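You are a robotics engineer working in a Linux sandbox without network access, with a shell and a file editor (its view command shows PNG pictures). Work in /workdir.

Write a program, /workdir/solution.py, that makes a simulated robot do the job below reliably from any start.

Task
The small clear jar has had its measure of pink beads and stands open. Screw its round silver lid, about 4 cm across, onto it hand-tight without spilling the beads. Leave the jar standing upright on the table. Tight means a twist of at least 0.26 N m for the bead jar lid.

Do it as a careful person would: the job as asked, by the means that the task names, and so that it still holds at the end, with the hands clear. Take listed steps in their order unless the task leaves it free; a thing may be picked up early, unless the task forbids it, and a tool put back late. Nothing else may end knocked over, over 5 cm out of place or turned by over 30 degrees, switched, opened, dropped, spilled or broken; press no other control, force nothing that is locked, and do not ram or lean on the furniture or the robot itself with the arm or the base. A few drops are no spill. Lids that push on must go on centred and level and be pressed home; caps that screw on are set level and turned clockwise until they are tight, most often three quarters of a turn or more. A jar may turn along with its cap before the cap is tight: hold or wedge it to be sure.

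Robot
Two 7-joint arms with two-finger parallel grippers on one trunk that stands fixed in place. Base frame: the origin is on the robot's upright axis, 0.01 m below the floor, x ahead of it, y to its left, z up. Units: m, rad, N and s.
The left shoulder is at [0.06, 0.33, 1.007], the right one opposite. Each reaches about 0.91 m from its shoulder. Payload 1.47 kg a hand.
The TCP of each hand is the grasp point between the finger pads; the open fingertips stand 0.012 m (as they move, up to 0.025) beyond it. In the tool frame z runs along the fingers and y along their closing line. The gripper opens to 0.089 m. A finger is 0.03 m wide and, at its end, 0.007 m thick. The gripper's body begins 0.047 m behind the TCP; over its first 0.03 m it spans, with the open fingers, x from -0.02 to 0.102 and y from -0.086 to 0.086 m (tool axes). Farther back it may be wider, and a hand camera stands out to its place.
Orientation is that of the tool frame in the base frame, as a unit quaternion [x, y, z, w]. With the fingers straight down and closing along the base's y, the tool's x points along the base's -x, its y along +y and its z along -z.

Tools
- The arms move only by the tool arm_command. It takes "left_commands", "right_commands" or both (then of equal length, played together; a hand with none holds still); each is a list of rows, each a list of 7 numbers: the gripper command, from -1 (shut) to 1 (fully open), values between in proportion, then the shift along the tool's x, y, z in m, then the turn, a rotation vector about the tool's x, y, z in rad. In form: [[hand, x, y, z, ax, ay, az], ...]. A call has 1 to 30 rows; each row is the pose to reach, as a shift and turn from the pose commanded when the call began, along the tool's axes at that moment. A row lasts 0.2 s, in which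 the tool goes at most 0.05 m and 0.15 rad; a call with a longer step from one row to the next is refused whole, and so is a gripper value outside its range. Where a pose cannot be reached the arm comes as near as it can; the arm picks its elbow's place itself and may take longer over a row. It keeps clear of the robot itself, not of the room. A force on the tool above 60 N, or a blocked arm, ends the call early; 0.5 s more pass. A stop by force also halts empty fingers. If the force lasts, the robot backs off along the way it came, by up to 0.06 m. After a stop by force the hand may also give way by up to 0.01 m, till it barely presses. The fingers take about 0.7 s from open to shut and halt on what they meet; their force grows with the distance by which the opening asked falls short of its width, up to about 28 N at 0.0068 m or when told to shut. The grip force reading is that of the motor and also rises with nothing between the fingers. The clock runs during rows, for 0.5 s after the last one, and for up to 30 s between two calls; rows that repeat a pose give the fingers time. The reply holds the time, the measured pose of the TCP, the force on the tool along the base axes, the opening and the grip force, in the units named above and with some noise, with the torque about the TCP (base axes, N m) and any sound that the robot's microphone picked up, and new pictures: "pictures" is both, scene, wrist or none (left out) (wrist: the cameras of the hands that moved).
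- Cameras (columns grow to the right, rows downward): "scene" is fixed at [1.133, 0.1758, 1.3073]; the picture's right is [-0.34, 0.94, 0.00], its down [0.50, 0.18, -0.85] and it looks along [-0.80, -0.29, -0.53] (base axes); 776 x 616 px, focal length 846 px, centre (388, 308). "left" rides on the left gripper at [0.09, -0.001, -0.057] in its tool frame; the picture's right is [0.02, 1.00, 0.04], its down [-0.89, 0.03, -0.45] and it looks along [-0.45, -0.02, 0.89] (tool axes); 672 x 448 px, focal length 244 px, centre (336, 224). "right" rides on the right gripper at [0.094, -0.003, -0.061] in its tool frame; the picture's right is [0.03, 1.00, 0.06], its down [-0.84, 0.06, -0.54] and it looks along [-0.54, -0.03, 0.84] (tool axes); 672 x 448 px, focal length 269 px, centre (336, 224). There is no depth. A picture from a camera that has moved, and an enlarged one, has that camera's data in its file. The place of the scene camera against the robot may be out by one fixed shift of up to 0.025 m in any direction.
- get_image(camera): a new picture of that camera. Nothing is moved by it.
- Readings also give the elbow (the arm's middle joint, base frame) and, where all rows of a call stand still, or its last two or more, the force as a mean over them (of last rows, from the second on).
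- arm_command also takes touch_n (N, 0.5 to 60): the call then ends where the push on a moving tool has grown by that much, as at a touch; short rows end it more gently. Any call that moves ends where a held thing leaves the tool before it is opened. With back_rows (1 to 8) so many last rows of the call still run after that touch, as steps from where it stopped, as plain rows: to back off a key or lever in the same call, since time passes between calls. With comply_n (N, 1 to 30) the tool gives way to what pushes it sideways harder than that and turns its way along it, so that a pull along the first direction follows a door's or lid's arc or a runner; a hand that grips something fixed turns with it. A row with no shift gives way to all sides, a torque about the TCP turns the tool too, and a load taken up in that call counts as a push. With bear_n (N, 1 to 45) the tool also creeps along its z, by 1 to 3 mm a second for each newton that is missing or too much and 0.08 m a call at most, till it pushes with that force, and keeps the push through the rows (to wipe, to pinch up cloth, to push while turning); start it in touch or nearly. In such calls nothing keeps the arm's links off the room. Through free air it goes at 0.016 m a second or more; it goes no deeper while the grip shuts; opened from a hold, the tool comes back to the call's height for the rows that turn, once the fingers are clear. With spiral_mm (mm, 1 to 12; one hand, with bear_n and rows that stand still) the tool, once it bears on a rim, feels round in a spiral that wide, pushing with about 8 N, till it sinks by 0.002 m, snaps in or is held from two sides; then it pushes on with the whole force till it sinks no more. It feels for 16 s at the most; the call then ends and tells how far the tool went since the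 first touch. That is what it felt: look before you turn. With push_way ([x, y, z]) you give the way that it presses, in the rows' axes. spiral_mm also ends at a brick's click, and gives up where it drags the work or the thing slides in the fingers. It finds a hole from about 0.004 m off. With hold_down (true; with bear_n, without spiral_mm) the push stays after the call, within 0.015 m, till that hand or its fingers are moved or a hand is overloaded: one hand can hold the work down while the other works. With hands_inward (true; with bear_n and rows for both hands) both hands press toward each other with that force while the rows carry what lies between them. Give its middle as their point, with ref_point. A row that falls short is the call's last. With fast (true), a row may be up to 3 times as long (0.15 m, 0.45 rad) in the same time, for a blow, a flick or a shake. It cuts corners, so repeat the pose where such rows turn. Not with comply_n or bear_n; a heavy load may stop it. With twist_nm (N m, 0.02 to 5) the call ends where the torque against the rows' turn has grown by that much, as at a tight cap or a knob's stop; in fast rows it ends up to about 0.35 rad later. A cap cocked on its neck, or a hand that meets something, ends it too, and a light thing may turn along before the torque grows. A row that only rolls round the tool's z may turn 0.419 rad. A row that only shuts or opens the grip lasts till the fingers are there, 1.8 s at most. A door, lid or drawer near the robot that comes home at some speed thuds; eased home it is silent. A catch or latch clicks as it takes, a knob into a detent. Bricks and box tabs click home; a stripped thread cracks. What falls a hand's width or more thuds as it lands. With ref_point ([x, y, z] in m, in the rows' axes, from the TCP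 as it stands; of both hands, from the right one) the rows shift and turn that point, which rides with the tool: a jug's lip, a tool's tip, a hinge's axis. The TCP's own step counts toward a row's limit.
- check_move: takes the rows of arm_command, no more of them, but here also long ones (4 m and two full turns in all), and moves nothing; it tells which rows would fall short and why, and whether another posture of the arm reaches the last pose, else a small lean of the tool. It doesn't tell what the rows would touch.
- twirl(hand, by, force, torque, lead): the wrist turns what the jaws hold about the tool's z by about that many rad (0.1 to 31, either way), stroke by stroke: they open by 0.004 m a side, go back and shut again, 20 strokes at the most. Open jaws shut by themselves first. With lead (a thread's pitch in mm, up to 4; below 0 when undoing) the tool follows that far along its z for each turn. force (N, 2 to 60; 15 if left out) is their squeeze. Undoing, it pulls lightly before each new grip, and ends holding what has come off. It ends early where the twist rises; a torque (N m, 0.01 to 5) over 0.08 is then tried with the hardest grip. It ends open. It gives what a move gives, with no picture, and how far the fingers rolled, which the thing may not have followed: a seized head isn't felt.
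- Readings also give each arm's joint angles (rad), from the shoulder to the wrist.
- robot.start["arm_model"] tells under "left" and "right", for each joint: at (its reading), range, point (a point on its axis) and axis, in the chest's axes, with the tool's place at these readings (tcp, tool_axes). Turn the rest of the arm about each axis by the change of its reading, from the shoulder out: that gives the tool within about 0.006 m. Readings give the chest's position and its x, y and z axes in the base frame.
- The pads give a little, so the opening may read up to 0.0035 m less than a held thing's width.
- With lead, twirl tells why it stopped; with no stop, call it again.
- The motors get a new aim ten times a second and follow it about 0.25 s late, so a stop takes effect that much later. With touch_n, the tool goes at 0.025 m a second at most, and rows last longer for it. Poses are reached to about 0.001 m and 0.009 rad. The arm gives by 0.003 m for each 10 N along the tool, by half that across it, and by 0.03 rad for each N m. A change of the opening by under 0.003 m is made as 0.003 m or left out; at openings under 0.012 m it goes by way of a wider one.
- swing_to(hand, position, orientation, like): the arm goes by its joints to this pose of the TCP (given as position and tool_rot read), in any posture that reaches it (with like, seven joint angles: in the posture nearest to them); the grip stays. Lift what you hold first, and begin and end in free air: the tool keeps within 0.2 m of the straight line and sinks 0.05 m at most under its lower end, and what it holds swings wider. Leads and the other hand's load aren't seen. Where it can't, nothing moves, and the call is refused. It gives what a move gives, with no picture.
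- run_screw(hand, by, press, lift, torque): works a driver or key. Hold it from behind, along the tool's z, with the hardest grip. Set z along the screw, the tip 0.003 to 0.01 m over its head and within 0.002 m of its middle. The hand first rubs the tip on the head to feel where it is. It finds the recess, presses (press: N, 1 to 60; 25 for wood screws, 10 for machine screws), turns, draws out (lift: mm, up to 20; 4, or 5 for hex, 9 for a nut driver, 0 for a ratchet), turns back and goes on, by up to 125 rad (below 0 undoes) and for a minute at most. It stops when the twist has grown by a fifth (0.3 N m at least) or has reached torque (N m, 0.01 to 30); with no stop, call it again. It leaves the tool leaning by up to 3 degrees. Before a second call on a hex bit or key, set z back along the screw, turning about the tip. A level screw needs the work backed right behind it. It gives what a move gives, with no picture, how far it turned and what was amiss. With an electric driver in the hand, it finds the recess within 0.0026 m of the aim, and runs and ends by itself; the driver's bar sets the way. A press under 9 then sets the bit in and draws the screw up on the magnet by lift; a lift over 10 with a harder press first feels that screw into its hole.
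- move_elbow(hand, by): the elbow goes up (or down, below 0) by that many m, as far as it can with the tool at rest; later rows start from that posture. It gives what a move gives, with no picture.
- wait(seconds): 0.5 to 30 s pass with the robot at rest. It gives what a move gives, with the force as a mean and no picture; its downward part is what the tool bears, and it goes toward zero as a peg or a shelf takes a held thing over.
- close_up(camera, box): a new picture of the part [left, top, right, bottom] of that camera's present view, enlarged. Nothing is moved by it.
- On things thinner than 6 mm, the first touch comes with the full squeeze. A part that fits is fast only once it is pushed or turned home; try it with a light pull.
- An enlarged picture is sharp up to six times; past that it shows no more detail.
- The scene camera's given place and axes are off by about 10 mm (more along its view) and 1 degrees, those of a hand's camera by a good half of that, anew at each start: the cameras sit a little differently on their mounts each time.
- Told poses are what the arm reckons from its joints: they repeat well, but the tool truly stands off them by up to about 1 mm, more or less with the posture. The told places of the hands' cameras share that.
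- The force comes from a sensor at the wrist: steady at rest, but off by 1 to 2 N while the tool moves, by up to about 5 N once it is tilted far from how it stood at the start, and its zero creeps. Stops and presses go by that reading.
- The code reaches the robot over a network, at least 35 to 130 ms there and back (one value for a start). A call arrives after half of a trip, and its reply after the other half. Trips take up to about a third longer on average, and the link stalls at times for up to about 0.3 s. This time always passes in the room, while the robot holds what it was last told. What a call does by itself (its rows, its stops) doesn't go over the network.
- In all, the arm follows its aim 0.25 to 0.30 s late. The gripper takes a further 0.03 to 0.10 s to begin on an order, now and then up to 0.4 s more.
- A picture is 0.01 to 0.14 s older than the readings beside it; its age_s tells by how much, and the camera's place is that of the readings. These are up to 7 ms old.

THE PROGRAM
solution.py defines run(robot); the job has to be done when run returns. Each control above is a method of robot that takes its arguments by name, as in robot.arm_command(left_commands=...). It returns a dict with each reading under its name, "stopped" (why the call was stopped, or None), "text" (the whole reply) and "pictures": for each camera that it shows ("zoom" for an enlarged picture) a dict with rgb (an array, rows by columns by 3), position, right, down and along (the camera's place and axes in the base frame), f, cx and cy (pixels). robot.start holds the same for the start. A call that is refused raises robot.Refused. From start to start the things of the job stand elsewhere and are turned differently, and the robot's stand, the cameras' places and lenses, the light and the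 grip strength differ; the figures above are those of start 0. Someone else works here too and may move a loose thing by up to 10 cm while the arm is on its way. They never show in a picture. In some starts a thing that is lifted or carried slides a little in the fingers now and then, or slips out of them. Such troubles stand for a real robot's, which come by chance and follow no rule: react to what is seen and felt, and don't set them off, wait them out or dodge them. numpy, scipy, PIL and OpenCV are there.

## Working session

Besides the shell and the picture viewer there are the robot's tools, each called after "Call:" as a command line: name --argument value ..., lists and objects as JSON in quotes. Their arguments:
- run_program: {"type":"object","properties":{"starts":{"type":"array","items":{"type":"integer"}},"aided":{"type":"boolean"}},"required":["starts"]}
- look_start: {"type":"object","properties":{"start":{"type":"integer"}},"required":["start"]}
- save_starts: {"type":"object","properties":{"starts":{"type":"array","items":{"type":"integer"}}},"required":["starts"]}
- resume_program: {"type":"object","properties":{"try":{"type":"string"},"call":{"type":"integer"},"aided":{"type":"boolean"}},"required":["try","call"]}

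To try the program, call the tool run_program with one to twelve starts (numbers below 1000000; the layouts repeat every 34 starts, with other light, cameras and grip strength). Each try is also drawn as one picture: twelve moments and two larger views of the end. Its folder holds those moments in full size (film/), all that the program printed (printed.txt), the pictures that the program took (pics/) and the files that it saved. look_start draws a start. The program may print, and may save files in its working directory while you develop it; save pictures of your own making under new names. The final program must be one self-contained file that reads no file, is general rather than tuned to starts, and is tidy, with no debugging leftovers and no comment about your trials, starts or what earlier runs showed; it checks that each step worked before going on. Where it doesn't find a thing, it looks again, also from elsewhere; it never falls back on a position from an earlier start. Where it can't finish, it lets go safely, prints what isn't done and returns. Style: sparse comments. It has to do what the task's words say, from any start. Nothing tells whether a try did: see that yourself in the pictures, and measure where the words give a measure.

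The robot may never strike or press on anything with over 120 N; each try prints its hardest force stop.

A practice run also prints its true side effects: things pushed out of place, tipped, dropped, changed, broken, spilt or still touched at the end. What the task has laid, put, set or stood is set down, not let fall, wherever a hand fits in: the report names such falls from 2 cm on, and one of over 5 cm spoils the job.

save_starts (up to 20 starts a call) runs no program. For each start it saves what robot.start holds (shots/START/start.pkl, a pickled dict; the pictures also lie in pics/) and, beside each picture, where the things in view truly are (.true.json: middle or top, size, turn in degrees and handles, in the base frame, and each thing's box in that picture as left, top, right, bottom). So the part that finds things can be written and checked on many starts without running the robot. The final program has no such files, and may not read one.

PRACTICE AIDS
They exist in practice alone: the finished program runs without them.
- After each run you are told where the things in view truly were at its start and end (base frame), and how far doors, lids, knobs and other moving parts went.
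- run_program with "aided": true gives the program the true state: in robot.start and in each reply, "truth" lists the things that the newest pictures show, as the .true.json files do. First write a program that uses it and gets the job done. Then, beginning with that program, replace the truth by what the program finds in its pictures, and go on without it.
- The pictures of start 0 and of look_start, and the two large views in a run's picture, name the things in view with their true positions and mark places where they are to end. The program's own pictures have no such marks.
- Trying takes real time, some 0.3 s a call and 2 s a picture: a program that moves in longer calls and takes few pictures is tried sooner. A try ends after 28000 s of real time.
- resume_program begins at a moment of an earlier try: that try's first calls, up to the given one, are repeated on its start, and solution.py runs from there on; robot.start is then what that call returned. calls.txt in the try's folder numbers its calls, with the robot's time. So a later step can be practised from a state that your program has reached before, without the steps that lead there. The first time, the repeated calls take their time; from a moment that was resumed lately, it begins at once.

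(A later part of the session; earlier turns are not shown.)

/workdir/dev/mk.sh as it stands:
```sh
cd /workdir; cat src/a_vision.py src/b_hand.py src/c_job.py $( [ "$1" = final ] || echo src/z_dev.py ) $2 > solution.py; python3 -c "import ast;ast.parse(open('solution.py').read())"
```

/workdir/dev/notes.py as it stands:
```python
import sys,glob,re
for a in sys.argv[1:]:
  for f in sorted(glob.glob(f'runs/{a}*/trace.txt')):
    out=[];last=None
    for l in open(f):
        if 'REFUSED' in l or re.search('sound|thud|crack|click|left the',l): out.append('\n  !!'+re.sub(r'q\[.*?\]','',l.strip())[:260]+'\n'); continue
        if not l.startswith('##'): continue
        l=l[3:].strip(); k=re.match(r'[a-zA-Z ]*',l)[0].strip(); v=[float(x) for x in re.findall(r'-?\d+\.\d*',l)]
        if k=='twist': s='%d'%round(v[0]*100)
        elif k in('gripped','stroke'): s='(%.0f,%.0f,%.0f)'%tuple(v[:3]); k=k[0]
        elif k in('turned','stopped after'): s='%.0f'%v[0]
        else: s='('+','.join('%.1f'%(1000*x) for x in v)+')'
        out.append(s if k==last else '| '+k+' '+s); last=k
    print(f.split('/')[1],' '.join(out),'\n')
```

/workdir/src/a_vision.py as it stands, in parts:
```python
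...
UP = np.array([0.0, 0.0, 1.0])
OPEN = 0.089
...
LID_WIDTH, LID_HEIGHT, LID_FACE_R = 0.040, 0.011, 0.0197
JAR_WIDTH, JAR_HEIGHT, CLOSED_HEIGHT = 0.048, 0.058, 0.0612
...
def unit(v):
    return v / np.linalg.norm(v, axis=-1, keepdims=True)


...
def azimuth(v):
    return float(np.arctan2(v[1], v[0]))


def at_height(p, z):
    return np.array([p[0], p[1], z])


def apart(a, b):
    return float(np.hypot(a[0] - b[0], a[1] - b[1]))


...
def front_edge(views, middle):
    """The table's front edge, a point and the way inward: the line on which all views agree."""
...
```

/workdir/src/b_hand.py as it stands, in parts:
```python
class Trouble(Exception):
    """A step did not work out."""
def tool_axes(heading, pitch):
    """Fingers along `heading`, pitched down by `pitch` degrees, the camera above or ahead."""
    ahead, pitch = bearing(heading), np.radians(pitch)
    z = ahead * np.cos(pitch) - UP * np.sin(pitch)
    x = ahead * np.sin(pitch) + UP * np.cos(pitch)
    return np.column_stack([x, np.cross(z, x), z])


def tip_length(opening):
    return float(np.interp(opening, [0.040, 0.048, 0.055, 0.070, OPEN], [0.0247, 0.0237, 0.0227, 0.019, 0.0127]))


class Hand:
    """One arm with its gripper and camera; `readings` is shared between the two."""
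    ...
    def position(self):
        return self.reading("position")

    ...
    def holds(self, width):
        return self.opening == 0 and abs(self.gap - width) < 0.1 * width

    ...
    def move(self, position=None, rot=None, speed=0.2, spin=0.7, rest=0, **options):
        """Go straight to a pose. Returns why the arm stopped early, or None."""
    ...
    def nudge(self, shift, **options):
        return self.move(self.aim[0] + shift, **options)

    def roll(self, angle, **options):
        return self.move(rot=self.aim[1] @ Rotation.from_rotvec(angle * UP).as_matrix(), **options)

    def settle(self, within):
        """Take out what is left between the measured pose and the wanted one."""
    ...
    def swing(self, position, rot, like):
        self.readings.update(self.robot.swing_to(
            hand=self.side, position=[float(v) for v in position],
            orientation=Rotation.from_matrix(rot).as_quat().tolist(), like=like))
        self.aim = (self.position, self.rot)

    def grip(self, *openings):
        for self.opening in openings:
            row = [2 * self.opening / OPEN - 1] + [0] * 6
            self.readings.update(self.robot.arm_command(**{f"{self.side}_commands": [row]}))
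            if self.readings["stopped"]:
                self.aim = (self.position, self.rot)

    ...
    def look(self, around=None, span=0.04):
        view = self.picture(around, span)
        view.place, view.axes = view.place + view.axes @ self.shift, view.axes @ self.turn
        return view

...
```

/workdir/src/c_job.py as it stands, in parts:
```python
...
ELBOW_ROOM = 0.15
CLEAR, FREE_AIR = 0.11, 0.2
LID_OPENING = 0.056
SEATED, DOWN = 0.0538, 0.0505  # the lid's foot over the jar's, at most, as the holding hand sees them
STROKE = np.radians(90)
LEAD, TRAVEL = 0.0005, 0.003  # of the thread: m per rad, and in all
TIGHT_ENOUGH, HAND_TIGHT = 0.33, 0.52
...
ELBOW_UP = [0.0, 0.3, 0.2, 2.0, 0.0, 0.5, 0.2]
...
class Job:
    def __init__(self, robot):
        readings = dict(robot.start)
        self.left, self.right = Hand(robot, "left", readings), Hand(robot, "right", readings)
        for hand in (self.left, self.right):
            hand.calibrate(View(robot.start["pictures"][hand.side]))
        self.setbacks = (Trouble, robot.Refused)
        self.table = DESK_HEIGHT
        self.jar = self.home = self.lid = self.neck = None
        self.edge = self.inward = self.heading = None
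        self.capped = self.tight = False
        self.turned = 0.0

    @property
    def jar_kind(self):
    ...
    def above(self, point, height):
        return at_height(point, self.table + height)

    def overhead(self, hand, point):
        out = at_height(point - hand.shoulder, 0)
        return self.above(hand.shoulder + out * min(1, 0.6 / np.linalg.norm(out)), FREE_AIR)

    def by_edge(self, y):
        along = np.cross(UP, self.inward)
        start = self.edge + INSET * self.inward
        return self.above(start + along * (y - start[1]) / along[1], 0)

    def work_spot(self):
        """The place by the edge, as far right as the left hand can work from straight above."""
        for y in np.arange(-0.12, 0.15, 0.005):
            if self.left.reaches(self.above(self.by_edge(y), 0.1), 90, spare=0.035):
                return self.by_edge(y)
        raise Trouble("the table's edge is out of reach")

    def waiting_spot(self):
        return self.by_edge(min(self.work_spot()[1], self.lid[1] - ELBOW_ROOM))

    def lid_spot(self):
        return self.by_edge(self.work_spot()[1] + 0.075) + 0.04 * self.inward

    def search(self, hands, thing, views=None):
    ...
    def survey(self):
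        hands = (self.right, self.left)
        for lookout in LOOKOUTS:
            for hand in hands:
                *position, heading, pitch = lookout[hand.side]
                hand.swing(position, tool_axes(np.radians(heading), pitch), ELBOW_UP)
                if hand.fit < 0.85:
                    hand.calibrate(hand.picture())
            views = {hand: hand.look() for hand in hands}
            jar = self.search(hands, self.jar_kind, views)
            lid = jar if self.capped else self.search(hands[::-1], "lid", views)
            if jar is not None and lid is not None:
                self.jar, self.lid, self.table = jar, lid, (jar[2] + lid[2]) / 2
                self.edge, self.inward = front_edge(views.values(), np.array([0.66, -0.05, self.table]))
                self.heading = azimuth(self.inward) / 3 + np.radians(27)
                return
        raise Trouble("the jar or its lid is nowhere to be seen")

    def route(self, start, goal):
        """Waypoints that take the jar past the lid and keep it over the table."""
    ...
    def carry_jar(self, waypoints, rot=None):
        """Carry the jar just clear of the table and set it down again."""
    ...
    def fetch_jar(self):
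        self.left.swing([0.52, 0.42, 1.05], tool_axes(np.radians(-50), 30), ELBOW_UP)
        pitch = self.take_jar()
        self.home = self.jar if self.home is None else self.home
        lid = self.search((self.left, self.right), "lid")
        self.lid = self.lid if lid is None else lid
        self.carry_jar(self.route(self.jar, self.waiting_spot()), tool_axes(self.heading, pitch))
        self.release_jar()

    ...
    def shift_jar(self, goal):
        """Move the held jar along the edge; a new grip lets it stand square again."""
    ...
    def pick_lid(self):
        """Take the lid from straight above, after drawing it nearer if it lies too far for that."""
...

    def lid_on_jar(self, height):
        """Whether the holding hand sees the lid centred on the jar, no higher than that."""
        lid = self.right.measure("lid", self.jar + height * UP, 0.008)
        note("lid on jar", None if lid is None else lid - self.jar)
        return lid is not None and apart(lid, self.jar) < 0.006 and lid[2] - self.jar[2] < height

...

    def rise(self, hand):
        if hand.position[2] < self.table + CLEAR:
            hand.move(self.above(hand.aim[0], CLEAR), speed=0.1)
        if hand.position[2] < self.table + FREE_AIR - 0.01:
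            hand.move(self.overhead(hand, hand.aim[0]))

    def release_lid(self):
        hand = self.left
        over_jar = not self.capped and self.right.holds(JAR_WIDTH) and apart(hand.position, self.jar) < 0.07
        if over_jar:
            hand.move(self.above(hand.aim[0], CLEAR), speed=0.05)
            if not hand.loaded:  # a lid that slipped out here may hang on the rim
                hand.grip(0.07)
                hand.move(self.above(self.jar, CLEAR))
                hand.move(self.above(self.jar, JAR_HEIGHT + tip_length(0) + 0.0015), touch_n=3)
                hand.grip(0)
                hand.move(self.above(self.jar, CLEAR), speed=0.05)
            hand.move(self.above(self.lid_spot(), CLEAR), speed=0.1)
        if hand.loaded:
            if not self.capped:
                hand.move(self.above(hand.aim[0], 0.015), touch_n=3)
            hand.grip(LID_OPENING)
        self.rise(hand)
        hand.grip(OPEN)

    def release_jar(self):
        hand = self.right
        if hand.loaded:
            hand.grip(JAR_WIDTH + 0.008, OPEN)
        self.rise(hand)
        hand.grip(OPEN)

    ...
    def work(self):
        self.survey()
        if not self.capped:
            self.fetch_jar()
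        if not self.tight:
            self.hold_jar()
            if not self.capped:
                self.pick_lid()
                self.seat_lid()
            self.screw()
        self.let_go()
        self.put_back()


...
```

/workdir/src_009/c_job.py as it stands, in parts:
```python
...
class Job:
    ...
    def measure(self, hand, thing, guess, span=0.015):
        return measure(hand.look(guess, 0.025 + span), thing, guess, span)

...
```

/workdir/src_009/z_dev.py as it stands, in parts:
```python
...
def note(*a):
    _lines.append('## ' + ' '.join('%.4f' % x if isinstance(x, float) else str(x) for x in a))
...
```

```bash
cd /workdir; cat > dev/lp.py <<'EOF'
"""lp.py out cols width run:regex ... : sheet of logged pictures whose call chain matches"""
import sys,pickle,re,cv2,numpy as np
ims=[];W=int(sys.argv[3]);C=int(sys.argv[2])
for a in sys.argv[4:]:
    r,rx=a.split(':')
    for e in pickle.load(open(f'runs/{r}/log.pkl','rb')):
        if re.search(rx,f"{e['n']} {e['where']} {e['hand']}"):
            im=cv2.resize(cv2.imdecode(e['pic']['rgb'],1)[...,::-1],(W,W*2//3),interpolation=cv2.INTER_AREA).copy()
            cv2.putText(im,f"{r} {e['n']} {e['hand']}",(3,12),0,.45,(0,255,0)); ims.append(im)
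            print(r,e['n'],[(t['name'][5:],t['centre'],t['yaw'],t['tilt']) for t in e['truth']])
while len(ims)%C: ims.append(ims[0]*0)
cv2.imwrite(sys.argv[1],np.vstack([np.hstack(ims[i:i+C]) for i in range(0,len(ims),C)]))
EOF
python3 dev/lp.py dev/s.png 3 420 '014_start13:lid_on_jar|seat_lid>measure' '014_start14:seat_lid>measure' '014_start17:seat_lid>measure'; grep -h -B1 -E "## (stroke|stopped)" runs/014_start{17,6,24}/trace.txt | sed -E 's/q\[[^]]*\]//' | cut -c1-150 | grep -v "^--"
```

```text
014_start13 49 [('jar', [0.551, -0.122, 0.789], 155.0, 0), ('jar lid', [0.551, -0.12, 0.829], -39.0, 0)]
014_start13 56 [('jar', [0.551, -0.122, 0.791], 155.0, 0), ('jar lid', [0.551, -0.122, 0.821], -39.0, 0)]
014_start13 104 [('jar', [0.552, -0.122, 0.79], 155.0, 0), ('jar lid', [0.552, -0.121, 0.817], 51.0, 0)]
014_start13 140 [('jar', [0.551, -0.122, 0.789], 155.0, 0), ('jar lid', [0.551, -0.122, 0.816], 51.0, 0)]
014_start13 175 [('jar', [0.551, -0.121, 0.789], 156.0, 0), ('jar lid', [0.551, -0.121, 0.816], 52.0, 0)]
014_start14 47 [('jar', [0.603, -0.083, 0.792], 13.0, 0), ('jar lid', [0.601, -0.083, 0.833], -34.0, 0)]
014_start14 114 [('jar', [0.6, -0.082, 0.792], 14.0, 0), ('jar lid', [0.599, -0.082, 0.831], 24.0, 0)]
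014_start17 52 [('jar', [0.54, -0.121, 0.798], -180.0, 0), ('jar lid', [0.54, -0.121, 0.844], -39.0, 1)]
014_start17 120 [('jar', [0.537, -0.123, 0.798], -171.0, 0), ('jar lid', [0.537, -0.123, 0.839], 21.0, 0)]
132 work>screw>stroke>move l t193.5 p[0.5376,-0.1222,0.8472] yaw-20.0 F[-1.1,0.5,3.4] Tz0.0 g0.04  
## stroke [-1.1  0.5  3.4] 0.0100
137 work>screw>stroke>move l t205.1 p[0.5379,-0.1227,0.8459] yaw-19.9 F[0.0,-0.5,0.1] Tz0.0 g0.0405  
## stroke [ 0.  -0.5  0.1] 0.0100
142 work>screw>stroke>move l t217.8 p[0.5376,-0.1225,0.8454] yaw-19.9 F[-0.1,-0.8,2.7] Tz0.09 g0.04  
## stroke [-0.1 -0.8  2.7] 0.1000
147 work>screw>stroke>move l t224.0 p[0.5373,-0.1218,0.8457] yaw69.2 F[-0.3,0.0,0.6] Tz0.0 g0.0405  stopped in row 2 (left hand): the torque grew by t
## stopped after 270.8790
74 work>screw>stroke>move l t104.4 p[0.6055,-0.0749,0.8455] yaw-17.9 F[0.1,-0.8,0.3] Tz0.01 g0.0403  
## stroke [ 0.1 -0.8  0.3] 0.0200
81 work>screw>stroke>move l t117.8 p[0.606,-0.0744,0.8453] yaw-17.8 F[1.9,-3.0,2.8] Tz0.01 g0.04  
## stroke [ 1.9 -3.   2.8] 0.0100
86 work>screw>stroke>move l t129.9 p[0.6057,-0.0747,0.8444] yaw-16.0 F[1.0,-0.9,2.1] Tz0.01 g0.0403  stopped in row 27 (left hand): the torque grew by
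## stopped after 267.6026
73 work>screw>stroke>move l t104.6 p[0.5671,-0.1209,0.8431] yaw-19.5 F[-1.1,1.7,3.2] Tz0.02 g0.0405  
## stroke [-1.1  1.7  3.2] 0.0200
78 work>screw>stroke>move l t116.2 p[0.5678,-0.121,0.8419] yaw-19.3 F[0.9,0.5,2.2] Tz0.01 g0.04  
## stroke [0.9 0.5 2.2] 0.0100
83 work>screw>stroke>move l t129.2 p[0.5678,-0.1211,0.8412] yaw-18.8 F[0.3,0.2,0.7] Tz0.01 g0.0405  stopped in row 27 (left hand): the torque grew by 
## stopped after 269.5155
```

View /workdir/dev/s.png

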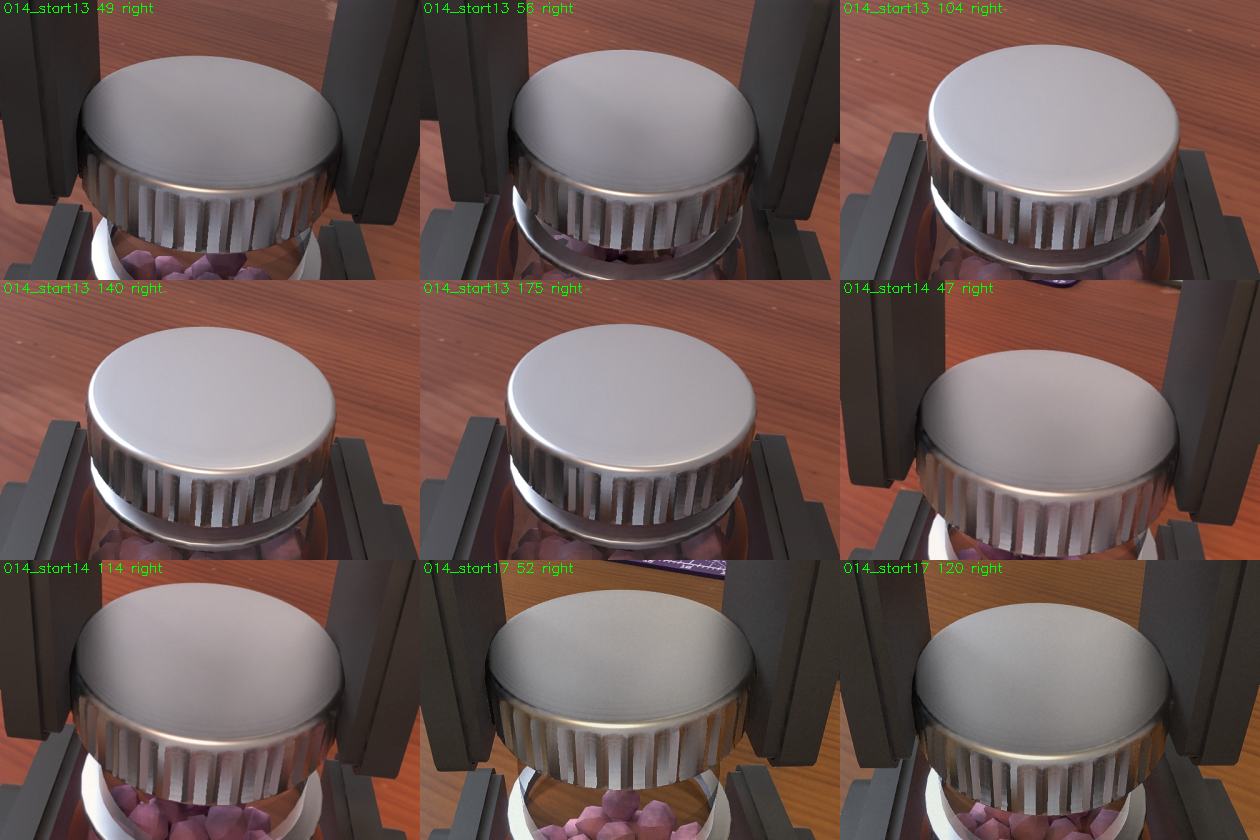

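```bash
cd /workdir; python3 - <<'EOF'
p='src/c_job.py'; s=open(p).read()
s=s.replace("SEATED, DOWN = 0.0538, 0.0505  # the lid's foot over the jar's, at most, as the holding hand sees them\n","")
s=s.replace("STROKE = np.radians(90)\n","STROKE, LEAST_TURN = np.radians(90), np.radians(200)\n")
a=s.index('    def lid_on_jar('); b=s.index('    def rise(')
s=s[:a]+'''    def bring_lid(self):
        """Hold the lid over the jar; returns the TCP's place with the lid centred on the rim."""
        hand, rot = self.left, tool_axes(self.heading, 90)
        hang = rot @ hand.rot.T @ (self.lid - hand.position)
        on_rim = self.table + JAR_HEIGHT - hang[2]
        hand.nudge(0.005 * UP, speed=0.03)
        hand.move(at_height(self.lid_spot(), hand.aim[0][2]), rot, speed=0.1)
        self.shift_jar(self.work_spot())
        for place, options in ((hand.aim[0], {}), (self.jar - hang, {"touch_n": 4})):
            if not hand.holds(LID_WIDTH) or hand.move(at_height(place, on_rim + 0.006), speed=0.1, **options):
                raise Trouble("the lid slipped on its way")
        expected = hand.position + hang
        seen = self.right.measure("lid", expected, 0.006)
        note("lid in hand", None if seen is None else rot.T @ (seen - expected))
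        if seen is None or np.linalg.norm(seen - expected) > 0.007:
            raise Trouble("the lid slid in the fingers")
        sideways = rot[:, 1] * ((expected - seen) @ rot[:, 1])  # by which the two arms disagree
        self.neck = self.above(sideways, JAR_HEIGHT + tip_length(LID_WIDTH) - 0.003 - self.jar[2])
        return at_height(self.jar + sideways - hang, on_rim)

    def seat_lid(self, middle):
        """Feel the lid onto the neck, start its thread and try it with a light pull."""
        hand, rot = self.left, tool_axes(self.heading, 90)
        for ahead in (0, -0.0008, 0.0008, -0.0016, 0.0016, 0):
            hand.move(middle + ahead * rot[:, 0] + 0.0015 * UP, rot, speed=0.02)
            hand.settle(0.0005)
            hand.nudge(-0.012 * UP, speed=0.005, touch_n=2.5)
            note("touch", rot.T @ (hand.position - middle))
            if middle[2] - hand.position[2] > 0.0025:
                break
        else:
            hand.move(rest=4, bear_n=5, spiral_mm=3)
            note("spiral", rot.T @ (hand.position - middle))
        hand.nudge(-0.001 * UP, speed=0.01)
        jammed = hand.roll(STROKE / 2, spin=0.3, twist_nm=0.2)
        note("jammed" if jammed else "free", hand.twist)
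        caught = hand.nudge(0.007 * UP, speed=0.005, touch_n=6)
        note("pull", str(bool(caught)), rot.T @ (hand.position - middle))
        if not caught:
            raise Trouble("the lid's thread did not catch")
        hand.nudge(-0.001 * UP, speed=0.01)
        self.capped, self.turned, self.lid = True, STROKE / 2, None

    def stroke(self):
        """Grip the lid anew and turn it on by a stroke; tells whether it came tight."""
        hand = self.left
        start, end = (tool_axes(self.heading + side * STROKE / 2, 90) for side in (1, -1))
        hand.grip(LID_WIDTH + 0.012)
        hand.move(self.jar + self.neck - min(LEAD * self.turned, TRAVEL) * UP, start, spin=1.2)
        hand.settle(0.001)
        zero = hand.twist
        hand.grip(0)
        if not hand.holds(LID_WIDTH):
            raise Trouble("lost hold of the lid")
        hand.nudge(-0.0008 * UP, speed=0.01)
        note("gripped", hand.force, hand.twist - zero)
        if not hand.move(hand.aim[0] - LEAD * STROKE * UP, end, spin=0.3, twist_nm=0.11):
            self.turned += STROKE
            note("stroke", hand.force, hand.twist - zero)
            return False
        left_over = np.arcsin((hand.rot.T @ end)[1, 0])
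        self.turned += STROKE - left_over
        note("stopped after", np.degrees(self.turned))
        step, firm = 0.015, 0.0
        for _ in range(int((min(left_over, 0.8) + 0.15) / step)):
            hand.roll(step)
            self.turned += step
            firm = firm + step if hand.twist - zero > TIGHT_ENOUGH else 0.0
            note("twist", hand.twist - zero)
            if firm > 0.4 or hand.twist - zero > HAND_TIGHT:
                return True
        return False

    def screw(self):
        if not any(self.stroke() for _ in range(12)):
            raise Trouble("the lid turns without coming tight")
        note("turned", np.degrees(self.turned))
        if self.turned < LEAST_TURN:
            raise Trouble("the lid is tight but not down")
        self.tight = True

'''+s[b:]
s=s.replace('self.seat_lid()','self.seat_lid(self.bring_lid())')
s=s.replace('''        return self.by_edge(min(self.work_spot()[1], self.lid[1] - ELBOW_ROOM))''','''        spot = self.work_spot()
        return spot if self.capped else self.by_edge(min(spot[1], self.lid[1] - ELBOW_ROOM))''')
s=s.replace('''        lid = self.search((self.left, self.right), "lid")
        self.lid = self.lid if lid is None else lid
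        self.carry_jar(self.route(self.jar, self.waiting_spot()), tool_axes(self.heading, pitch))''','''        lid = None if self.capped else self.search((self.left, self.right), "lid")
        self.lid = self.lid if lid is None else lid
        goal = self.waiting_spot()
        self.carry_jar([goal] if self.capped else self.route(self.jar, goal), tool_axes(self.heading, pitch))''')
s=s.replace('''        if not self.capped:
            self.fetch_jar()
        if not self.tight:
''','''        if not self.tight:
            if self.home is None or apart(self.jar, self.waiting_spot()) > 0.008:
                self.fetch_jar()
''')
s=s.replace('''        self.left.swing([0.52, 0.42, 1.05], tool_axes(np.radians(-50), 30), ELBOW_UP)
        pitch''','''        pitch''')
s=s.replace('''        self.survey()
''','''        self.survey()
        self.left.swing([0.52, 0.42, 1.05], tool_axes(np.radians(-50), 30), ELBOW_UP)
''')
open(p,'w').write(s)
EOF
cat > dev/x_tilt.py <<'EOF'

ATTEMPTS = 1
_ta = tool_axes; _pl = Job.pinch_lid; _T = [0]
def _pinch(self, heading, pitch):
    global tool_axes
    if pitch == 90: tool_axes = lambda h, p: _ta(h, p - _T[0])
    try: return _pl(self, heading, pitch)
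    finally: tool_axes = _ta
Job.pinch_lid = _pinch
_rl = Job.release_lid
def _rel(self):
    self.right.look(self.jar + 0.05 * UP, 0.05); _rl(self); self.right.look(self.jar + 0.05 * UP, 0.05)
Job.release_lid = _rel
Job.put_back = lambda self: None
_run0 = _run
def _run(robot):
    y = [t for t in robot.start['truth'] if t['name'] == 'bead jar'][0]['centre'][1]
    _T[0] = {-0.292: 3, -0.191: 6, -0.093: 10, -0.185: 16}[y]
    print('tilt', _T[0]); _run0(robot)
EOF
sh dev/mk.sh dev dev/x_tilt.py
```

```text
(no output)
```

Call:
run_program --starts '[25,26,27,32]' --aided true

```text
start 25: the program ran to its end; ended at 95 s after 63 calls; force stops 0; side effects: none; picture: runs/015_start25/film.png
truly, at the start (base frame, m): bead jar middle [0.63, -0.292, 0.795], turned -70.0 degrees; bead jar lid middle [0.637, 0.028, 0.772], turned -90.0 degrees
truly, at the end (base frame, m): bead jar middle [0.544, -0.118, 0.795], turned -47.0 degrees
truly, parts that move: striped card cover turns from 0 (shut) to 110 (open) degrees: 20.8 at the start, 20.8 to 20.8 on the way, 20.8 at the end; blank kraft card cover turns from 0 (shut) to 110 (open) degrees: 23.2 at the start, 23.2 to 23.2 on the way, 23.2 at the end; pink envelope flap turns from 180 (shut) to 10 (open) degrees: 172 at the start, 172 to 172 on the way, 172 at the end; kraft greeting card cover turns from 0 (shut) to 110 (open) degrees: 50 at the start, 50 to 50 on the way, 50 at the end
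tilt 3
Setback: the lid slid in the fingers
Not done: the lid is not screwed on tight

start 26: the program ran to its end; ended at 97 s after 63 calls; force stops 0; side effects: none; picture: runs/015_start26/film.png
truly, at the start (base frame, m): bead jar middle [0.638, -0.191, 0.798], turned -100.0 degrees; bead jar lid middle [0.666, 0.093, 0.774], turned -90.0 degrees
truly, at the end (base frame, m): bead jar middle [0.572, -0.114, 0.798], turned -92.0 degrees; envelope middle [0.794, -0.443, 0.771], turned -131.0 degrees
truly, parts that move: striped card cover turns from 0 (shut) to 110 (open) degrees: 20.8 at the start, 20.8 to 20.8 on the way, 20.8 at the end; blank kraft card cover turns from 0 (shut) to 110 (open) degrees: 23.2 at the start, 23.2 to 23.2 on the way, 23.2 at the end; pink envelope flap turns from 180 (shut) to 10 (open) degrees: 172 at the start, 172 to 172 on the way, 172 at the end; kraft greeting card cover turns from 0 (shut) to 110 (open) degrees: 50 at the start, 50 to 50 on the way, 50 at the end
tilt 6
Setback: the lid slid in the fingers
Not done: the lid is not screwed on tight

start 27: the program ran to its end; ended at 98 s after 68 calls; force stops 0; side effects: none; picture: runs/015_start27/film.png
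truly, at the start (base frame, m): bead jar middle [0.717, -0.093, 0.796], turned 106.0 degrees; bead jar lid middle [0.674, 0.029, 0.772], turned -89.0 degrees
truly, at the end (base frame, m): bead jar middle [0.584, -0.101, 0.796], turned 106.0 degrees
truly, parts that move: striped card cover turns from 0 (shut) to 110 (open) degrees: 20.8 at the start, 20.8 to 20.8 on the way, 20.8 at the end; blank kraft card cover turns from 0 (shut) to 110 (open) degrees: 23.2 at the start, 23.2 to 23.2 on the way, 23.2 at the end; kraft greeting card cover turns from 0 (shut) to 110 (open) degrees: 50 at the start, 50 to 50 on the way, 50 at the end
tilt 10
Setback: the lid slid in the fingers
Not done: the lid is not screwed on tight

start 32: the program ran to its end; ended at 104 s after 68 calls; force stops 0; side effects: none; picture: runs/015_start32/film.png
truly, at the start (base frame, m): bead jar middle [0.601, -0.185, 0.786], turned -169.0 degrees; bead jar lid middle [0.638, -0.011, 0.762], turned -93.0 degrees; envelope middle [0.745, -0.555, 0.758], turned -110.0 degrees; word sticker middle [0.873, -0.32, 0.763], turned 177.0 degrees; pink envelope flap middle [0.778, -0.567, 0.763], turned to 172.0 degrees (shut 180.0, open 10.0); word sticker middle [0.875, -0.307, 0.763], turned 177.0 degrees; word sticker middle [0.877, -0.345, 0.763], turned 177.0 degrees; word sticker middle [0.878, -0.332, 0.763], turned 177.0 degrees; word sticker middle [0.878, -0.357, 0.763], turned 177.0 degrees; word sticker middle [0.879, -0.295, 0.763], turned 177.0 degrees; word sticker middle [0.899, -0.321, 0.763], turned 177.0 degrees; word sticker middle [0.901, -0.309, 0.763], turned 177.0 degrees; word sticker middle [0.909, -0.297, 0.763], turned 177.0 degrees
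truly, at the end (base frame, m): bead jar middle [0.538, -0.122, 0.786], turned -164.0 degrees; envelope middle [0.745, -0.555, 0.758], turned -110.0 degrees
truly, parts that move: pink envelope flap turns from 180 (shut) to 10 (open) degrees: 172 at the start, 172 to 172 on the way, 172 at the end; striped card cover turns from 0 (shut) to 110 (open) degrees: 20.8 at the start, 20.8 to 20.8 on the way, 20.8 at the end; blank kraft card cover turns from 0 (shut) to 110 (open) degrees: 23.2 at the start, 23.2 to 23.2 on the way, 23.2 at the end; kraft greeting card cover turns from 0 (shut) to 110 (open) degrees: 50 at the start, 50 to 50 on the way, 50 at the end
tilt 16
Setback: the lid slid in the fingers
Not done: the lid is not screwed on tight
```

```bash
cd /workdir; python3 dev/notes.py 015; python3 dev/lp.py dev/s.png 5 260 015_start{25,26,27,32}':bring_lid>measure|let_go'
```

```text
015_start25 | lid in hand None () 

015_start26 | lid in hand None () 

015_start27 | lid in hand None () 

015_start32 | lid in hand None () 

015_start25 47 [('jar', [0.544, -0.118, 0.795], -47.0, 0), ('jar lid', [0.544, -0.117, 0.841], -33.0, 6)]
015_start25 48 [('jar', [0.544, -0.118, 0.795], -47.0, 0), ('jar lid', [0.544, -0.117, 0.841], -33.0, 6)]
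015_start25 56 [('jar', [0.544, -0.118, 0.795], -47.0, 0), ('jar lid', [0.582, -0.046, 0.772], -33.0, 0)]
015_start26 47 [('jar', [0.572, -0.114, 0.798], -92.0, 0), ('jar lid', [0.573, -0.113, 0.839], -45.0, 6)]
015_start26 48 [('jar', [0.572, -0.114, 0.798], -92.0, 0), ('jar lid', [0.573, -0.113, 0.839], -45.0, 6)]
015_start26 56 [('jar', [0.572, -0.114, 0.798], -92.0, 0), ('jar lid', [0.609, -0.041, 0.774], -47.0, 0)]
015_start27 52 [('jar', [0.584, -0.101, 0.796], 106.0, 0), ('jar lid', [0.584, -0.1, 0.837], -36.0, 10)]
015_start27 53 [('jar', [0.584, -0.101, 0.796], 106.0, 0), ('jar lid', [0.584, -0.101, 0.837], -36.0, 10)]
015_start27 61 [('jar', [0.584, -0.101, 0.796], 106.0, 0), ('jar lid', [0.62, -0.026, 0.772], -35.0, 0)]
015_start32 52 [('jar', [0.538, -0.122, 0.786], -164.0, 0), ('jar lid', [0.54, -0.119, 0.826], -38.0, 16)]
015_start32 53 [('jar', [0.538, -0.122, 0.786], -164.0, 0), ('jar lid', [0.54, -0.12, 0.826], -38.0, 16)]
015_start32 61 [('jar', [0.538, -0.122, 0.786], -164.0, 0), ('jar lid', [0.578, -0.049, 0.762], -38.0, 0)]
```

```bash
cd /workdir; cat >> dev/x_tilt.py <<'EOF'
_hm = Hand.measure
def _m(self, thing, guess, span):
    r = _hm(self, thing, guess, span)
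    return guess if span == 0.006 and r is None else r
Hand.measure = _m
EOF
sed -i 's/{-0.292: 3, -0.191: 6, -0.093: 10, -0.185: 16}/{-0.191: 3, -0.093: 6, -0.277: 10}/' dev/x_tilt.py; sh dev/mk.sh dev dev/x_tilt.py
```

```text
(no output)
```

Call:
run_program --starts '[26,27,24]' --aided true

```text
start 26: the program ran to its end; ended at 168 s after 121 calls; force stops 0; side effects: none; picture: runs/016_start26/film.png
truly, at the start (base frame, m): bead jar middle [0.638, -0.191, 0.798], turned -100.0 degrees; bead jar lid middle [0.666, 0.093, 0.774], turned -90.0 degrees
truly, at the end (base frame, m): bead jar middle [0.573, -0.114, 0.798], turned -92.0 degrees; bead jar lid middle [0.573, -0.114, 0.825], turned 48.0 degrees; envelope middle [0.794, -0.443, 0.771], turned -131.0 degrees
truly, parts that move: striped card cover turns from 0 (shut) to 110 (open) degrees: 20.8 at the start, 20.8 to 20.8 on the way, 20.8 at the end; blank kraft card cover turns from 0 (shut) to 110 (open) degrees: 23.2 at the start, 23.2 to 23.2 on the way, 23.2 at the end; pink envelope flap turns from 180 (shut) to 10 (open) degrees: 172 at the start, 172 to 172 on the way, 172 at the end; kraft greeting card cover turns from 0 (shut) to 110 (open) degrees: 50 at the start, 50 to 50 on the way, 50 at the end
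tilt 3

start 27: the program ran to its end; ended at 146 s after 95 calls; force stops 0; side effects: none; picture: runs/016_start27/film.png
truly, at the start (base frame, m): bead jar middle [0.717, -0.093, 0.796], turned 106.0 degrees; bead jar lid middle [0.674, 0.029, 0.772], turned -89.0 degrees
truly, at the end (base frame, m): bead jar middle [0.59, -0.108, 0.796], turned 99.0 degrees; bead jar lid middle [0.59, -0.108, 0.823], turned 33.0 degrees
truly, parts that move: striped card cover turns from 0 (shut) to 110 (open) degrees: 20.8 at the start, 20.8 to 20.8 on the way, 20.8 at the end; blank kraft card cover turns from 0 (shut) to 110 (open) degrees: 23.2 at the start, 23.2 to 23.2 on the way, 23.2 at the end; kraft greeting card cover turns from 0 (shut) to 110 (open) degrees: 50 at the start, 50 to 50 on the way, 50 at the end
tilt 6

start 24: the program ran to its end; ended at 150 s after 92 calls; force stops 0; side effects: none; picture: runs/016_start24/film.png
truly, at the start (base frame, m): bead jar middle [0.718, -0.277, 0.794], turned 143.0 degrees; bead jar lid middle [0.671, 0.017, 0.77], turned -94.0 degrees
truly, at the end (base frame, m): bead jar middle [0.568, -0.121, 0.794], turned 161.0 degrees
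truly, parts that move: striped card cover turns from 0 (shut) to 110 (open) degrees: 20.8 at the start, 20.8 to 20.8 on the way, 20.8 at the end; blank kraft card cover turns from 0 (shut) to 110 (open) degrees: 23.2 at the start, 23.2 to 23.2 on the way, 23.2 at the end; kraft greeting card cover turns from 0 (shut) to 110 (open) degrees: 50 at the start, 50 to 50 on the way, 50 at the end
tilt 10
Setback: the lid's thread did not catch
Not done: the lid is not screwed on tight
```

```bash
cd /workdir; python3 dev/notes.py 016; python3 dev/lp.py dev/s.png 5 260 016_start{26,27,24}':bring_lid>|let_go'
```

```text
016_start24 | lid in hand (0.0,0.0,0.0) | touch (-0.2,0.9,-0.7) (-0.8,-0.4,2.2) (0.9,-0.2,2.0) (-1.8,0.6,2.1) (1.3,0.1,2.1) (-0.2,-0.2,2.2) | spiral (-2.2,0.1,2.3) | free (30.0) | pull False (-3.3,0.3,-0.0) 

016_start26 | lid in hand (3.1,-0.1,1.8) | touch (-0.2,-0.1,0.8) (-0.8,-0.1,4.3) | free (50.0) | pull True (-0.4,-0.7,4.6) | g (-3,0,1) | s (-4,3,2) | g (-3,1,2) | s (-4,2,2) | g (-3,0,1) | stopped after 250 | twist 2 15 15 16 18 18 18 21 21 23 23 25 26 26 28 29 30 30 32 32 32 33 33 33 32 31 38 58 | turned 274 

016_start27 | lid in hand (0.0,0.0,0.0) | touch (-0.3,0.0,3.4) | free (30.0) | pull True (-0.5,0.3,2.9) | g (-3,1,2) | s (-4,2,2) | g (-3,1,2) | s (-4,2,2) | g (-3,1,1) | stopped after 292 | twist 20 44 62 | turned 295 

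016_start26 44 [('jar', [0.572, -0.115, 0.798], -92.0, 0), ('jar lid', [0.61, -0.041, 0.779], -42.0, 3)]
016_start26 47 [('jar', [0.572, -0.115, 0.798], -92.0, 0), ('jar lid', [0.574, -0.115, 0.837], -42.0, 3)]
016_start26 103 [('jar', [0.574, -0.114, 0.798], -93.0, 1), ('jar lid', [0.574, -0.114, 0.825], 47.0, 1)]
016_start26 108 [('jar', [0.574, -0.114, 0.798], -92.0, 1), ('jar lid', [0.574, -0.114, 0.825], 48.0, 1)]
016_start26 116 [('jar', [0.573, -0.114, 0.798], -92.0, 0), ('jar lid', [0.573, -0.114, 0.825], 48.0, 0)]
016_start26 118 [('jar', [0.573, -0.114, 0.798], -92.0, 0), ('jar lid', [0.573, -0.114, 0.825], 48.0, 0)]
016_start27 44 [('jar', [0.59, -0.109, 0.796], 99.0, 0), ('jar lid', [0.62, -0.026, 0.777], -36.0, 6)]
016_start27 47 [('jar', [0.59, -0.109, 0.796], 99.0, 0), ('jar lid', [0.59, -0.108, 0.836], -36.0, 6)]
016_start27 77 [('jar', [0.591, -0.109, 0.797], 98.0, 1), ('jar lid', [0.591, -0.109, 0.824], 31.0, 1)]
016_start27 82 [('jar', [0.591, -0.108, 0.797], 99.0, 1), ('jar lid', [0.591, -0.108, 0.824], 33.0, 1)]
016_start27 90 [('jar', [0.59, -0.108, 0.796], 99.0, 0), ('jar lid', [0.59, -0.108, 0.823], 33.0, 0)]
016_start27 92 [('jar', [0.59, -0.108, 0.796], 99.0, 0), ('jar lid', [0.59, -0.108, 0.823], 33.0, 0)]
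016_start24 44 [('jar', [0.568, -0.12, 0.794], 161.0, 0), ('jar lid', [0.607, -0.05, 0.775], -42.0, 10)]
016_start24 47 [('jar', [0.568, -0.12, 0.794], 161.0, 0), ('jar lid', [0.569, -0.12, 0.834], -42.0, 10)]
016_start24 77 [('jar', [0.567, -0.118, 0.794], 161.0, 0), ('jar lid', [0.567, -0.118, 0.828], -87.0, 8)]
016_start24 85 [('jar', [0.568, -0.121, 0.794], 161.0, 0), ('jar lid', [0.607, -0.047, 0.77], -87.0, 0)]
```

```bash
cd /workdir; python3 - <<'EOF'
p='src/c_job.py'; s=open(p).read()
def rep(a,b):
    global s
    assert s.count(a)==1,(s.count(a),a); s=s.replace(a,b)
rep('''            jar = self.search(hands, self.jar_kind, views)
            lid = jar if self.capped else self.search(hands[::-1], "lid", views)
            if jar is not None and lid is not None:
                self.jar, self.lid, self.table = jar, lid, (jar[2] + lid[2]) / 2
                self.edge, self.inward = front_edge(views.values(), np.array([0.66, -0.05, self.table]))
                self.heading = azimuth(self.inward) / 3 + np.radians(27)
                return
''','''            sure = self.tight or self.home is None
            for capped in [self.capped] if sure else [self.capped, not self.capped]:
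                jar = self.search(hands, "closed jar" if capped else "open jar", views)
                lid = jar if capped or jar is None else self.search(hands[::-1], "lid", views)
                if lid is not None:
                    self.capped, self.jar, self.lid, self.table = capped, jar, lid, (jar[2] + lid[2]) / 2
                    self.edge, self.inward = front_edge(views.values(), np.array([0.66, -0.05, self.table]))
                    self.heading = azimuth(self.inward) / 3 + np.radians(27)
                    return
''')
rep("np.radians(200)","np.radians(120)")
rep("self.jar = self.home = self.lid = self.neck = None","self.jar = self.home = self.lid = None")
rep("        self.turned = 0.0\n\n    @property","        self.turned, self.sideways = 0.0, np.zeros(3)\n\n    @property")
rep('''        sideways = rot[:, 1] * ((expected - seen) @ rot[:, 1])  # by which the two arms disagree
        self.neck = self.above(sideways, JAR_HEIGHT + tip_length(LID_WIDTH) - 0.003 - self.jar[2])
        return at_height(self.jar + sideways - hang, on_rim)''','''        self.sideways = rot[:, 1] * ((expected - seen) @ rot[:, 1])  # by which the two arms disagree
        return at_height(self.jar + self.sideways - hang, on_rim)''')
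rep('''        hand.move(self.jar + self.neck - min(LEAD * self.turned, TRAVEL) * UP, start, spin=1.2)''',
'''        hand.move(self.above(self.jar + self.sideways, TURNING_HEIGHT - min(LEAD * self.turned, TRAVEL)), start, spin=1.2)''')
rep("LID_OPENING = 0.056\n","LID_OPENING = 0.056\nTURNING_HEIGHT = JAR_HEIGHT - 0.003 + tip_length(LID_WIDTH)\n")
rep('''        jammed = hand.roll(STROKE / 2, spin=0.3, twist_nm=0.2)
        note("jammed" if jammed else "free", hand.twist)
''','''        if hand.roll(STROKE / 2, spin=0.3, twist_nm=0.25):
            hand.move(rot=rot, spin=0.3, twist_nm=0.5)
            raise Trouble("the lid jams on the neck")
''')
rep("        if not caught:\n","        if not caught or not hand.holds(LID_WIDTH):\n")
rep("self.capped, self.turned, self.lid = True, STROKE / 2, None","self.capped, self.turned = True, STROKE / 2")
a=s.index('    def stroke('); b=s.index('        hand.nudge(-0.0008')
s=s[:a]+'''    def regrip(self, side):
        """Take the lid anew at one end of a stroke; returns the torque read with nothing held."""
        hand = self.left
        hand.grip(LID_WIDTH + 0.012)
        hand.move(self.above(self.jar + self.sideways, TURNING_HEIGHT - min(LEAD * self.turned, TRAVEL)),
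                  tool_axes(self.heading + side * STROKE / 2, 90), spin=1.2)
        hand.settle(0.001)
        zero = hand.twist
        hand.grip(0)
        if not hand.holds(LID_WIDTH):
            raise Trouble("lost hold of the lid")
        return zero

    def stroke(self):
        """Turn the lid on by one stroke, in small steps once it resists; tells whether it came tight."""
        hand, end = self.left, tool_axes(self.heading - STROKE / 2, 90)
        zero = self.regrip(1)
'''+s[b:]
a=s.index('    def screw('); b=s.index('    def rise(')
s=s[:a]+'''    def screw(self):
        came_tight = any(self.stroke() for _ in range(10))
        note("turned", np.degrees(self.turned))
        self.tight = self.capped = came_tight and self.turned > LEAST_TURN
        if came_tight and not self.tight:
            for _ in range(2):
                self.regrip(-1)
                self.left.roll(-self.turned / 2, spin=0.2, twist_nm=0.8)
        if not self.tight:
            raise Trouble("the lid jammed early" if came_tight else "the lid turns without coming tight")

'''+s[b:]
a=s.index('    def release_lid('); b=s.index('    def release_jar(')
s=s[:a]+'''    def clear_rim(self):
        """Take a loose lid from over the jar; one that has slipped out may hang on the rim."""
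        hand = self.left
        if not hand.loaded:
            hand.move(self.above(hand.aim[0], CLEAR), speed=0.05)
            hand.grip(0.07)
            hand.move(self.above(self.jar, CLEAR))
            hand.move(self.above(self.jar, TURNING_HEIGHT + 0.0045), touch_n=3)
            hand.grip(0)
        self.capped = bool(hand.move(self.above(hand.aim[0], CLEAR), touch_n=10)) and hand.loaded
        if not self.capped:
            hand.move(self.above(self.lid_spot(), CLEAR), speed=0.1)

    def release_lid(self):
        hand = self.left
        if not self.capped and self.right.loaded and apart(hand.position, self.jar) < 0.07:
            self.clear_rim()
        if hand.loaded:
            if not self.capped:
                hand.move(self.above(hand.aim[0], 0.015), touch_n=3)
            hand.grip(LID_OPENING)
        self.rise(hand)
        hand.grip(OPEN)

'''+s[b:]
rep('''            if not self.capped:
                self.pick_lid()
                self.seat_lid(self.bring_lid())
''','''            if self.capped:
                self.left.swing(self.overhead(self.left, self.jar), tool_axes(self.heading, 90), ELBOW_UP)
                self.left.move(self.above(self.jar, CLEAR))
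            else:
                self.pick_lid()
                self.seat_lid(self.bring_lid())
''')
open(p,'w').write(s)
EOF
cat > dev/x_drop.py <<'EOF'

ATTEMPTS = 3
_mv = Hand.move; _D = [None]
def _move(self, position=None, rot=None, **kw):
    if _D[0] is not None and self.side == 'left' and kw.get('touch_n') == 4:
        d, _D[0] = _D[0], None
        _mv(self, position + d * unit(self.aim[0] - position), speed=0.1)
        self.grip(0.06); self.look(); self.nudge(0.015 * UP); self.grip(0)
        return 'dropped'
    return _mv(self, position, rot, **kw)
Hand.move = _move
Job.put_back = lambda self: None
_run0 = _run
def _run(robot):
    y = [t for t in robot.start['truth'] if t['name'] == 'bead jar'][0]['centre'][1]
    _D[0] = {-0.191: 0.0, -0.093: 0.004, -0.277: 0.010, -0.159: 0.018, -0.204: 0.028, -0.124: 0.04, -0.101: 0.052, -0.091: 0.08}[y]
    print('drop at', _D[0]); _run0(robot)
EOF
sh dev/mk.sh dev dev/x_drop.py
```

```text
(no output)
```

Call:
run_program --starts '[26,27,24,22,15,6,28,16]' --aided true

```text
start 26: the program ran to its end; ended at 252 s after 170 calls; force stops 0; side effects: none; picture: runs/017_start26/film.png
truly, at the start (base frame, m): bead jar middle [0.638, -0.191, 0.798], turned -100.0 degrees; bead jar lid middle [0.666, 0.093, 0.774], turned -90.0 degrees
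truly, at the end (base frame, m): bead jar middle [0.57, -0.112, 0.798], turned -94.0 degrees; bead jar lid middle [0.57, -0.112, 0.827], turned -27.0 degrees; envelope middle [0.794, -0.443, 0.771], turned -131.0 degrees
truly, parts that move: striped card cover turns from 0 (shut) to 110 (open) degrees: 20.8 at the start, 20.8 to 20.8 on the way, 20.8 at the end; blank kraft card cover turns from 0 (shut) to 110 (open) degrees: 23.2 at the start, 23.2 to 23.2 on the way, 23.2 at the end; pink envelope flap turns from 180 (shut) to 10 (open) degrees: 172 at the start, 172 to 172 on the way, 172 at the end; kraft greeting card cover turns from 0 (shut) to 110 (open) degrees: 50 at the start, 50 to 50 on the way, 50 at the end
drop at 0.0
Setback: the lid slipped on its way
Setback: the lid's thread did not catch
Setback: row 1 steps farther than a row can; nothing moved
Not done: the lid is not screwed on tight

start 27: the program ran to its end; ended at 359 s after 239 calls; force stops 0; side effects: none; picture: runs/017_start27/film.png
truly, at the start (base frame, m): bead jar middle [0.717, -0.093, 0.796], turned 106.0 degrees; bead jar lid middle [0.674, 0.029, 0.772], turned -89.0 degrees
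truly, at the end (base frame, m): bead jar middle [0.585, -0.101, 0.796], turned 102.0 degrees; bead jar lid middle [0.585, -0.101, 0.823], turned 107.0 degrees
truly, parts that move: striped card cover turns from 0 (shut) to 110 (open) degrees: 20.8 at the start, 20.8 to 20.8 on the way, 20.8 at the end; blank kraft card cover turns from 0 (shut) to 110 (open) degrees: 23.2 at the start, 23.2 to 23.2 on the way, 23.2 at the end; kraft greeting card cover turns from 0 (shut) to 110 (open) degrees: 50 at the start, 50 to 50 on the way, 50 at the end
drop at 0.004
Setback: the lid slipped on its way
Setback: the lid's thread did not catch

start 24: the program ran to its end; ended at 302 s after 206 calls; force stops 0; side effects: none; picture: runs/017_start24/film.png
truly, at the start (base frame, m): bead jar middle [0.718, -0.277, 0.794], turned 143.0 degrees; bead jar lid middle [0.671, 0.017, 0.77], turned -94.0 degrees
truly, at the end (base frame, m): bead jar middle [0.567, -0.121, 0.794], turned 156.0 degrees
truly, parts that move: striped card cover turns from 0 (shut) to 110 (open) degrees: 20.8 at the start, 20.8 to 20.8 on the way, 20.8 at the end; blank kraft card cover turns from 0 (shut) to 110 (open) degrees: 23.2 at the start, 23.2 to 23.2 on the way, 23.2 at the end; kraft greeting card cover turns from 0 (shut) to 110 (open) degrees: 50 at the start, 50 to 50 on the way, 50 at the end
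drop at 0.01
Setback: the lid slipped on its way
Setback: the lid slid in the fingers
Setback: the lid slid in the fingers
Not done: the lid is not screwed on tight

start 22: the program ran to its end; ended at 301 s after 203 calls; force stops 0; side effects: none; picture: runs/017_start22/film.png
truly, at the start (base frame, m): bead jar middle [0.715, -0.159, 0.784], turned 98.0 degrees; bead jar lid middle [0.663, 0.048, 0.761], turned -86.0 degrees
truly, at the end (base frame, m): bead jar middle [0.579, -0.111, 0.784], turned 104.0 degrees
truly, parts that move: striped card cover turns from 0 (shut) to 110 (open) degrees: 20.8 at the start, 20.8 to 20.8 on the way, 20.8 at the end; blank kraft card cover turns from 0 (shut) to 110 (open) degrees: 23.2 at the start, 23.2 to 23.2 on the way, 23.2 at the end
drop at 0.018
Setback: the lid slipped on its way
Setback: the lid slid in the fingers
Setback: the lid slid in the fingers
Not done: the lid is not screwed on tight

start 15: the program ran to its end; ended at 303 s after 207 calls; force stops 0; side effects: none; picture: runs/017_start15/film.png
truly, at the start (base frame, m): bead jar middle [0.757, -0.204, 0.781], turned -112.0 degrees; bead jar lid middle [0.719, 0.084, 0.758], turned -89.0 degrees
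truly, at the end (base frame, m): bead jar middle [0.624, -0.047, 0.781], turned -108.0 degrees
truly, parts that move: pink envelope flap turns from 180 (shut) to 10 (open) degrees: 172 at the start, 172 to 172 on the way, 172 at the end; striped card cover turns from 0 (shut) to 110 (open) degrees: 20.8 at the start, 20.8 to 20.8 on the way, 20.8 at the end; kraft greeting card cover turns from 0 (shut) to 110 (open) degrees: 50 at the start, 50 to 50 on the way, 50 at the end
drop at 0.028
Setback: the lid slipped on its way
Setback: the lid slid in the fingers
Setback: the lid slid in the fingers
Not done: the lid is not screwed on tight

start 6: the program ran to its end; ended at 312 s after 218 calls; force stops 0; side effects: none; picture: runs/017_start6/film.png
truly, at the start (base frame, m): bead jar middle [0.71, -0.124, 0.797], turned -78.0 degrees; bead jar lid middle [0.7, -0.009, 0.773], turned -91.0 degrees
truly, at the end (base frame, m): bead jar middle [0.605, -0.075, 0.797], turned -80.0 degrees
truly, parts that move: blank kraft card cover turns from 0 (shut) to 110 (open) degrees: 23.4 at the start, 23.4 to 23.4 on the way, 23.4 at the end; striped card cover turns from 0 (shut) to 110 (open) degrees: 20.8 at the start, 20.8 to 20.8 on the way, 20.8 at the end; kraft greeting card cover turns from 0 (shut) to 110 (open) degrees: 50 at the start, 50 to 50 on the way, 50 at the end
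drop at 0.04
Setback: the lid slipped on its way
Setback: the lid slid in the fingers
Setback: the lid slid in the fingers
Not done: the lid is not screwed on tight

start 28: the program ran to its end; ended at 307 s after 216 calls; force stops 0; side effects: none; picture: runs/017_start28/film.png
truly, at the start (base frame, m): bead jar middle [0.768, -0.101, 0.785], turned 113.0 degrees; bead jar lid middle [0.679, 0.013, 0.762], turned -92.0 degrees
truly, at the end (base frame, m): bead jar middle [0.579, -0.103, 0.785], turned 105.0 degrees; bead jar lid middle [0.579, -0.103, 0.815], turned 35.0 degrees
truly, parts that move: blank kraft card cover turns from 0 (shut) to 110 (open) degrees: 23.2 at the start, 23.2 to 23.2 on the way, 23.2 at the end; striped card cover turns from 0 (shut) to 110 (open) degrees: 20.8 at the start, 20.8 to 20.8 on the way, 20.8 at the end
drop at 0.052
Setback: the lid slipped on its way
Setback: the lid slid in the fingers
Setback: the lid's thread did not catch
Not done: the lid is not screwed on tight

start 16: the program ran to its end; ended at 232 s after 180 calls; force stops 0; side effects: none; picture: runs/017_start16/film.png
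truly, at the start (base frame, m): bead jar middle [0.748, -0.091, 0.799], turned 132.0 degrees; bead jar lid middle [0.715, 0.094, 0.775], turned -86.0 degrees
truly, at the end (base frame, m): bead jar middle [0.626, -0.04, 0.799], turned 133.0 degrees
truly, parts that move: blank kraft card cover turns from 0 (shut) to 110 (open) degrees: 23.2 at the start, 23.2 to 23.2 on the way, 23.2 at the end; striped card cover turns from 0 (shut) to 110 (open) degrees: 20.8 at the start, 20.8 to 20.8 on the way, 20.8 at the end; pink envelope flap turns from 180 (shut) to 10 (open) degrees: 172 at the start, 172 to 172 on the way, 172 at the end; kraft greeting card cover turns from 0 (shut) to 110 (open) degrees: 50 at the start, 50 to 50 on the way, 50 at the end
drop at 0.08
Setback: the lid slipped on its way
```

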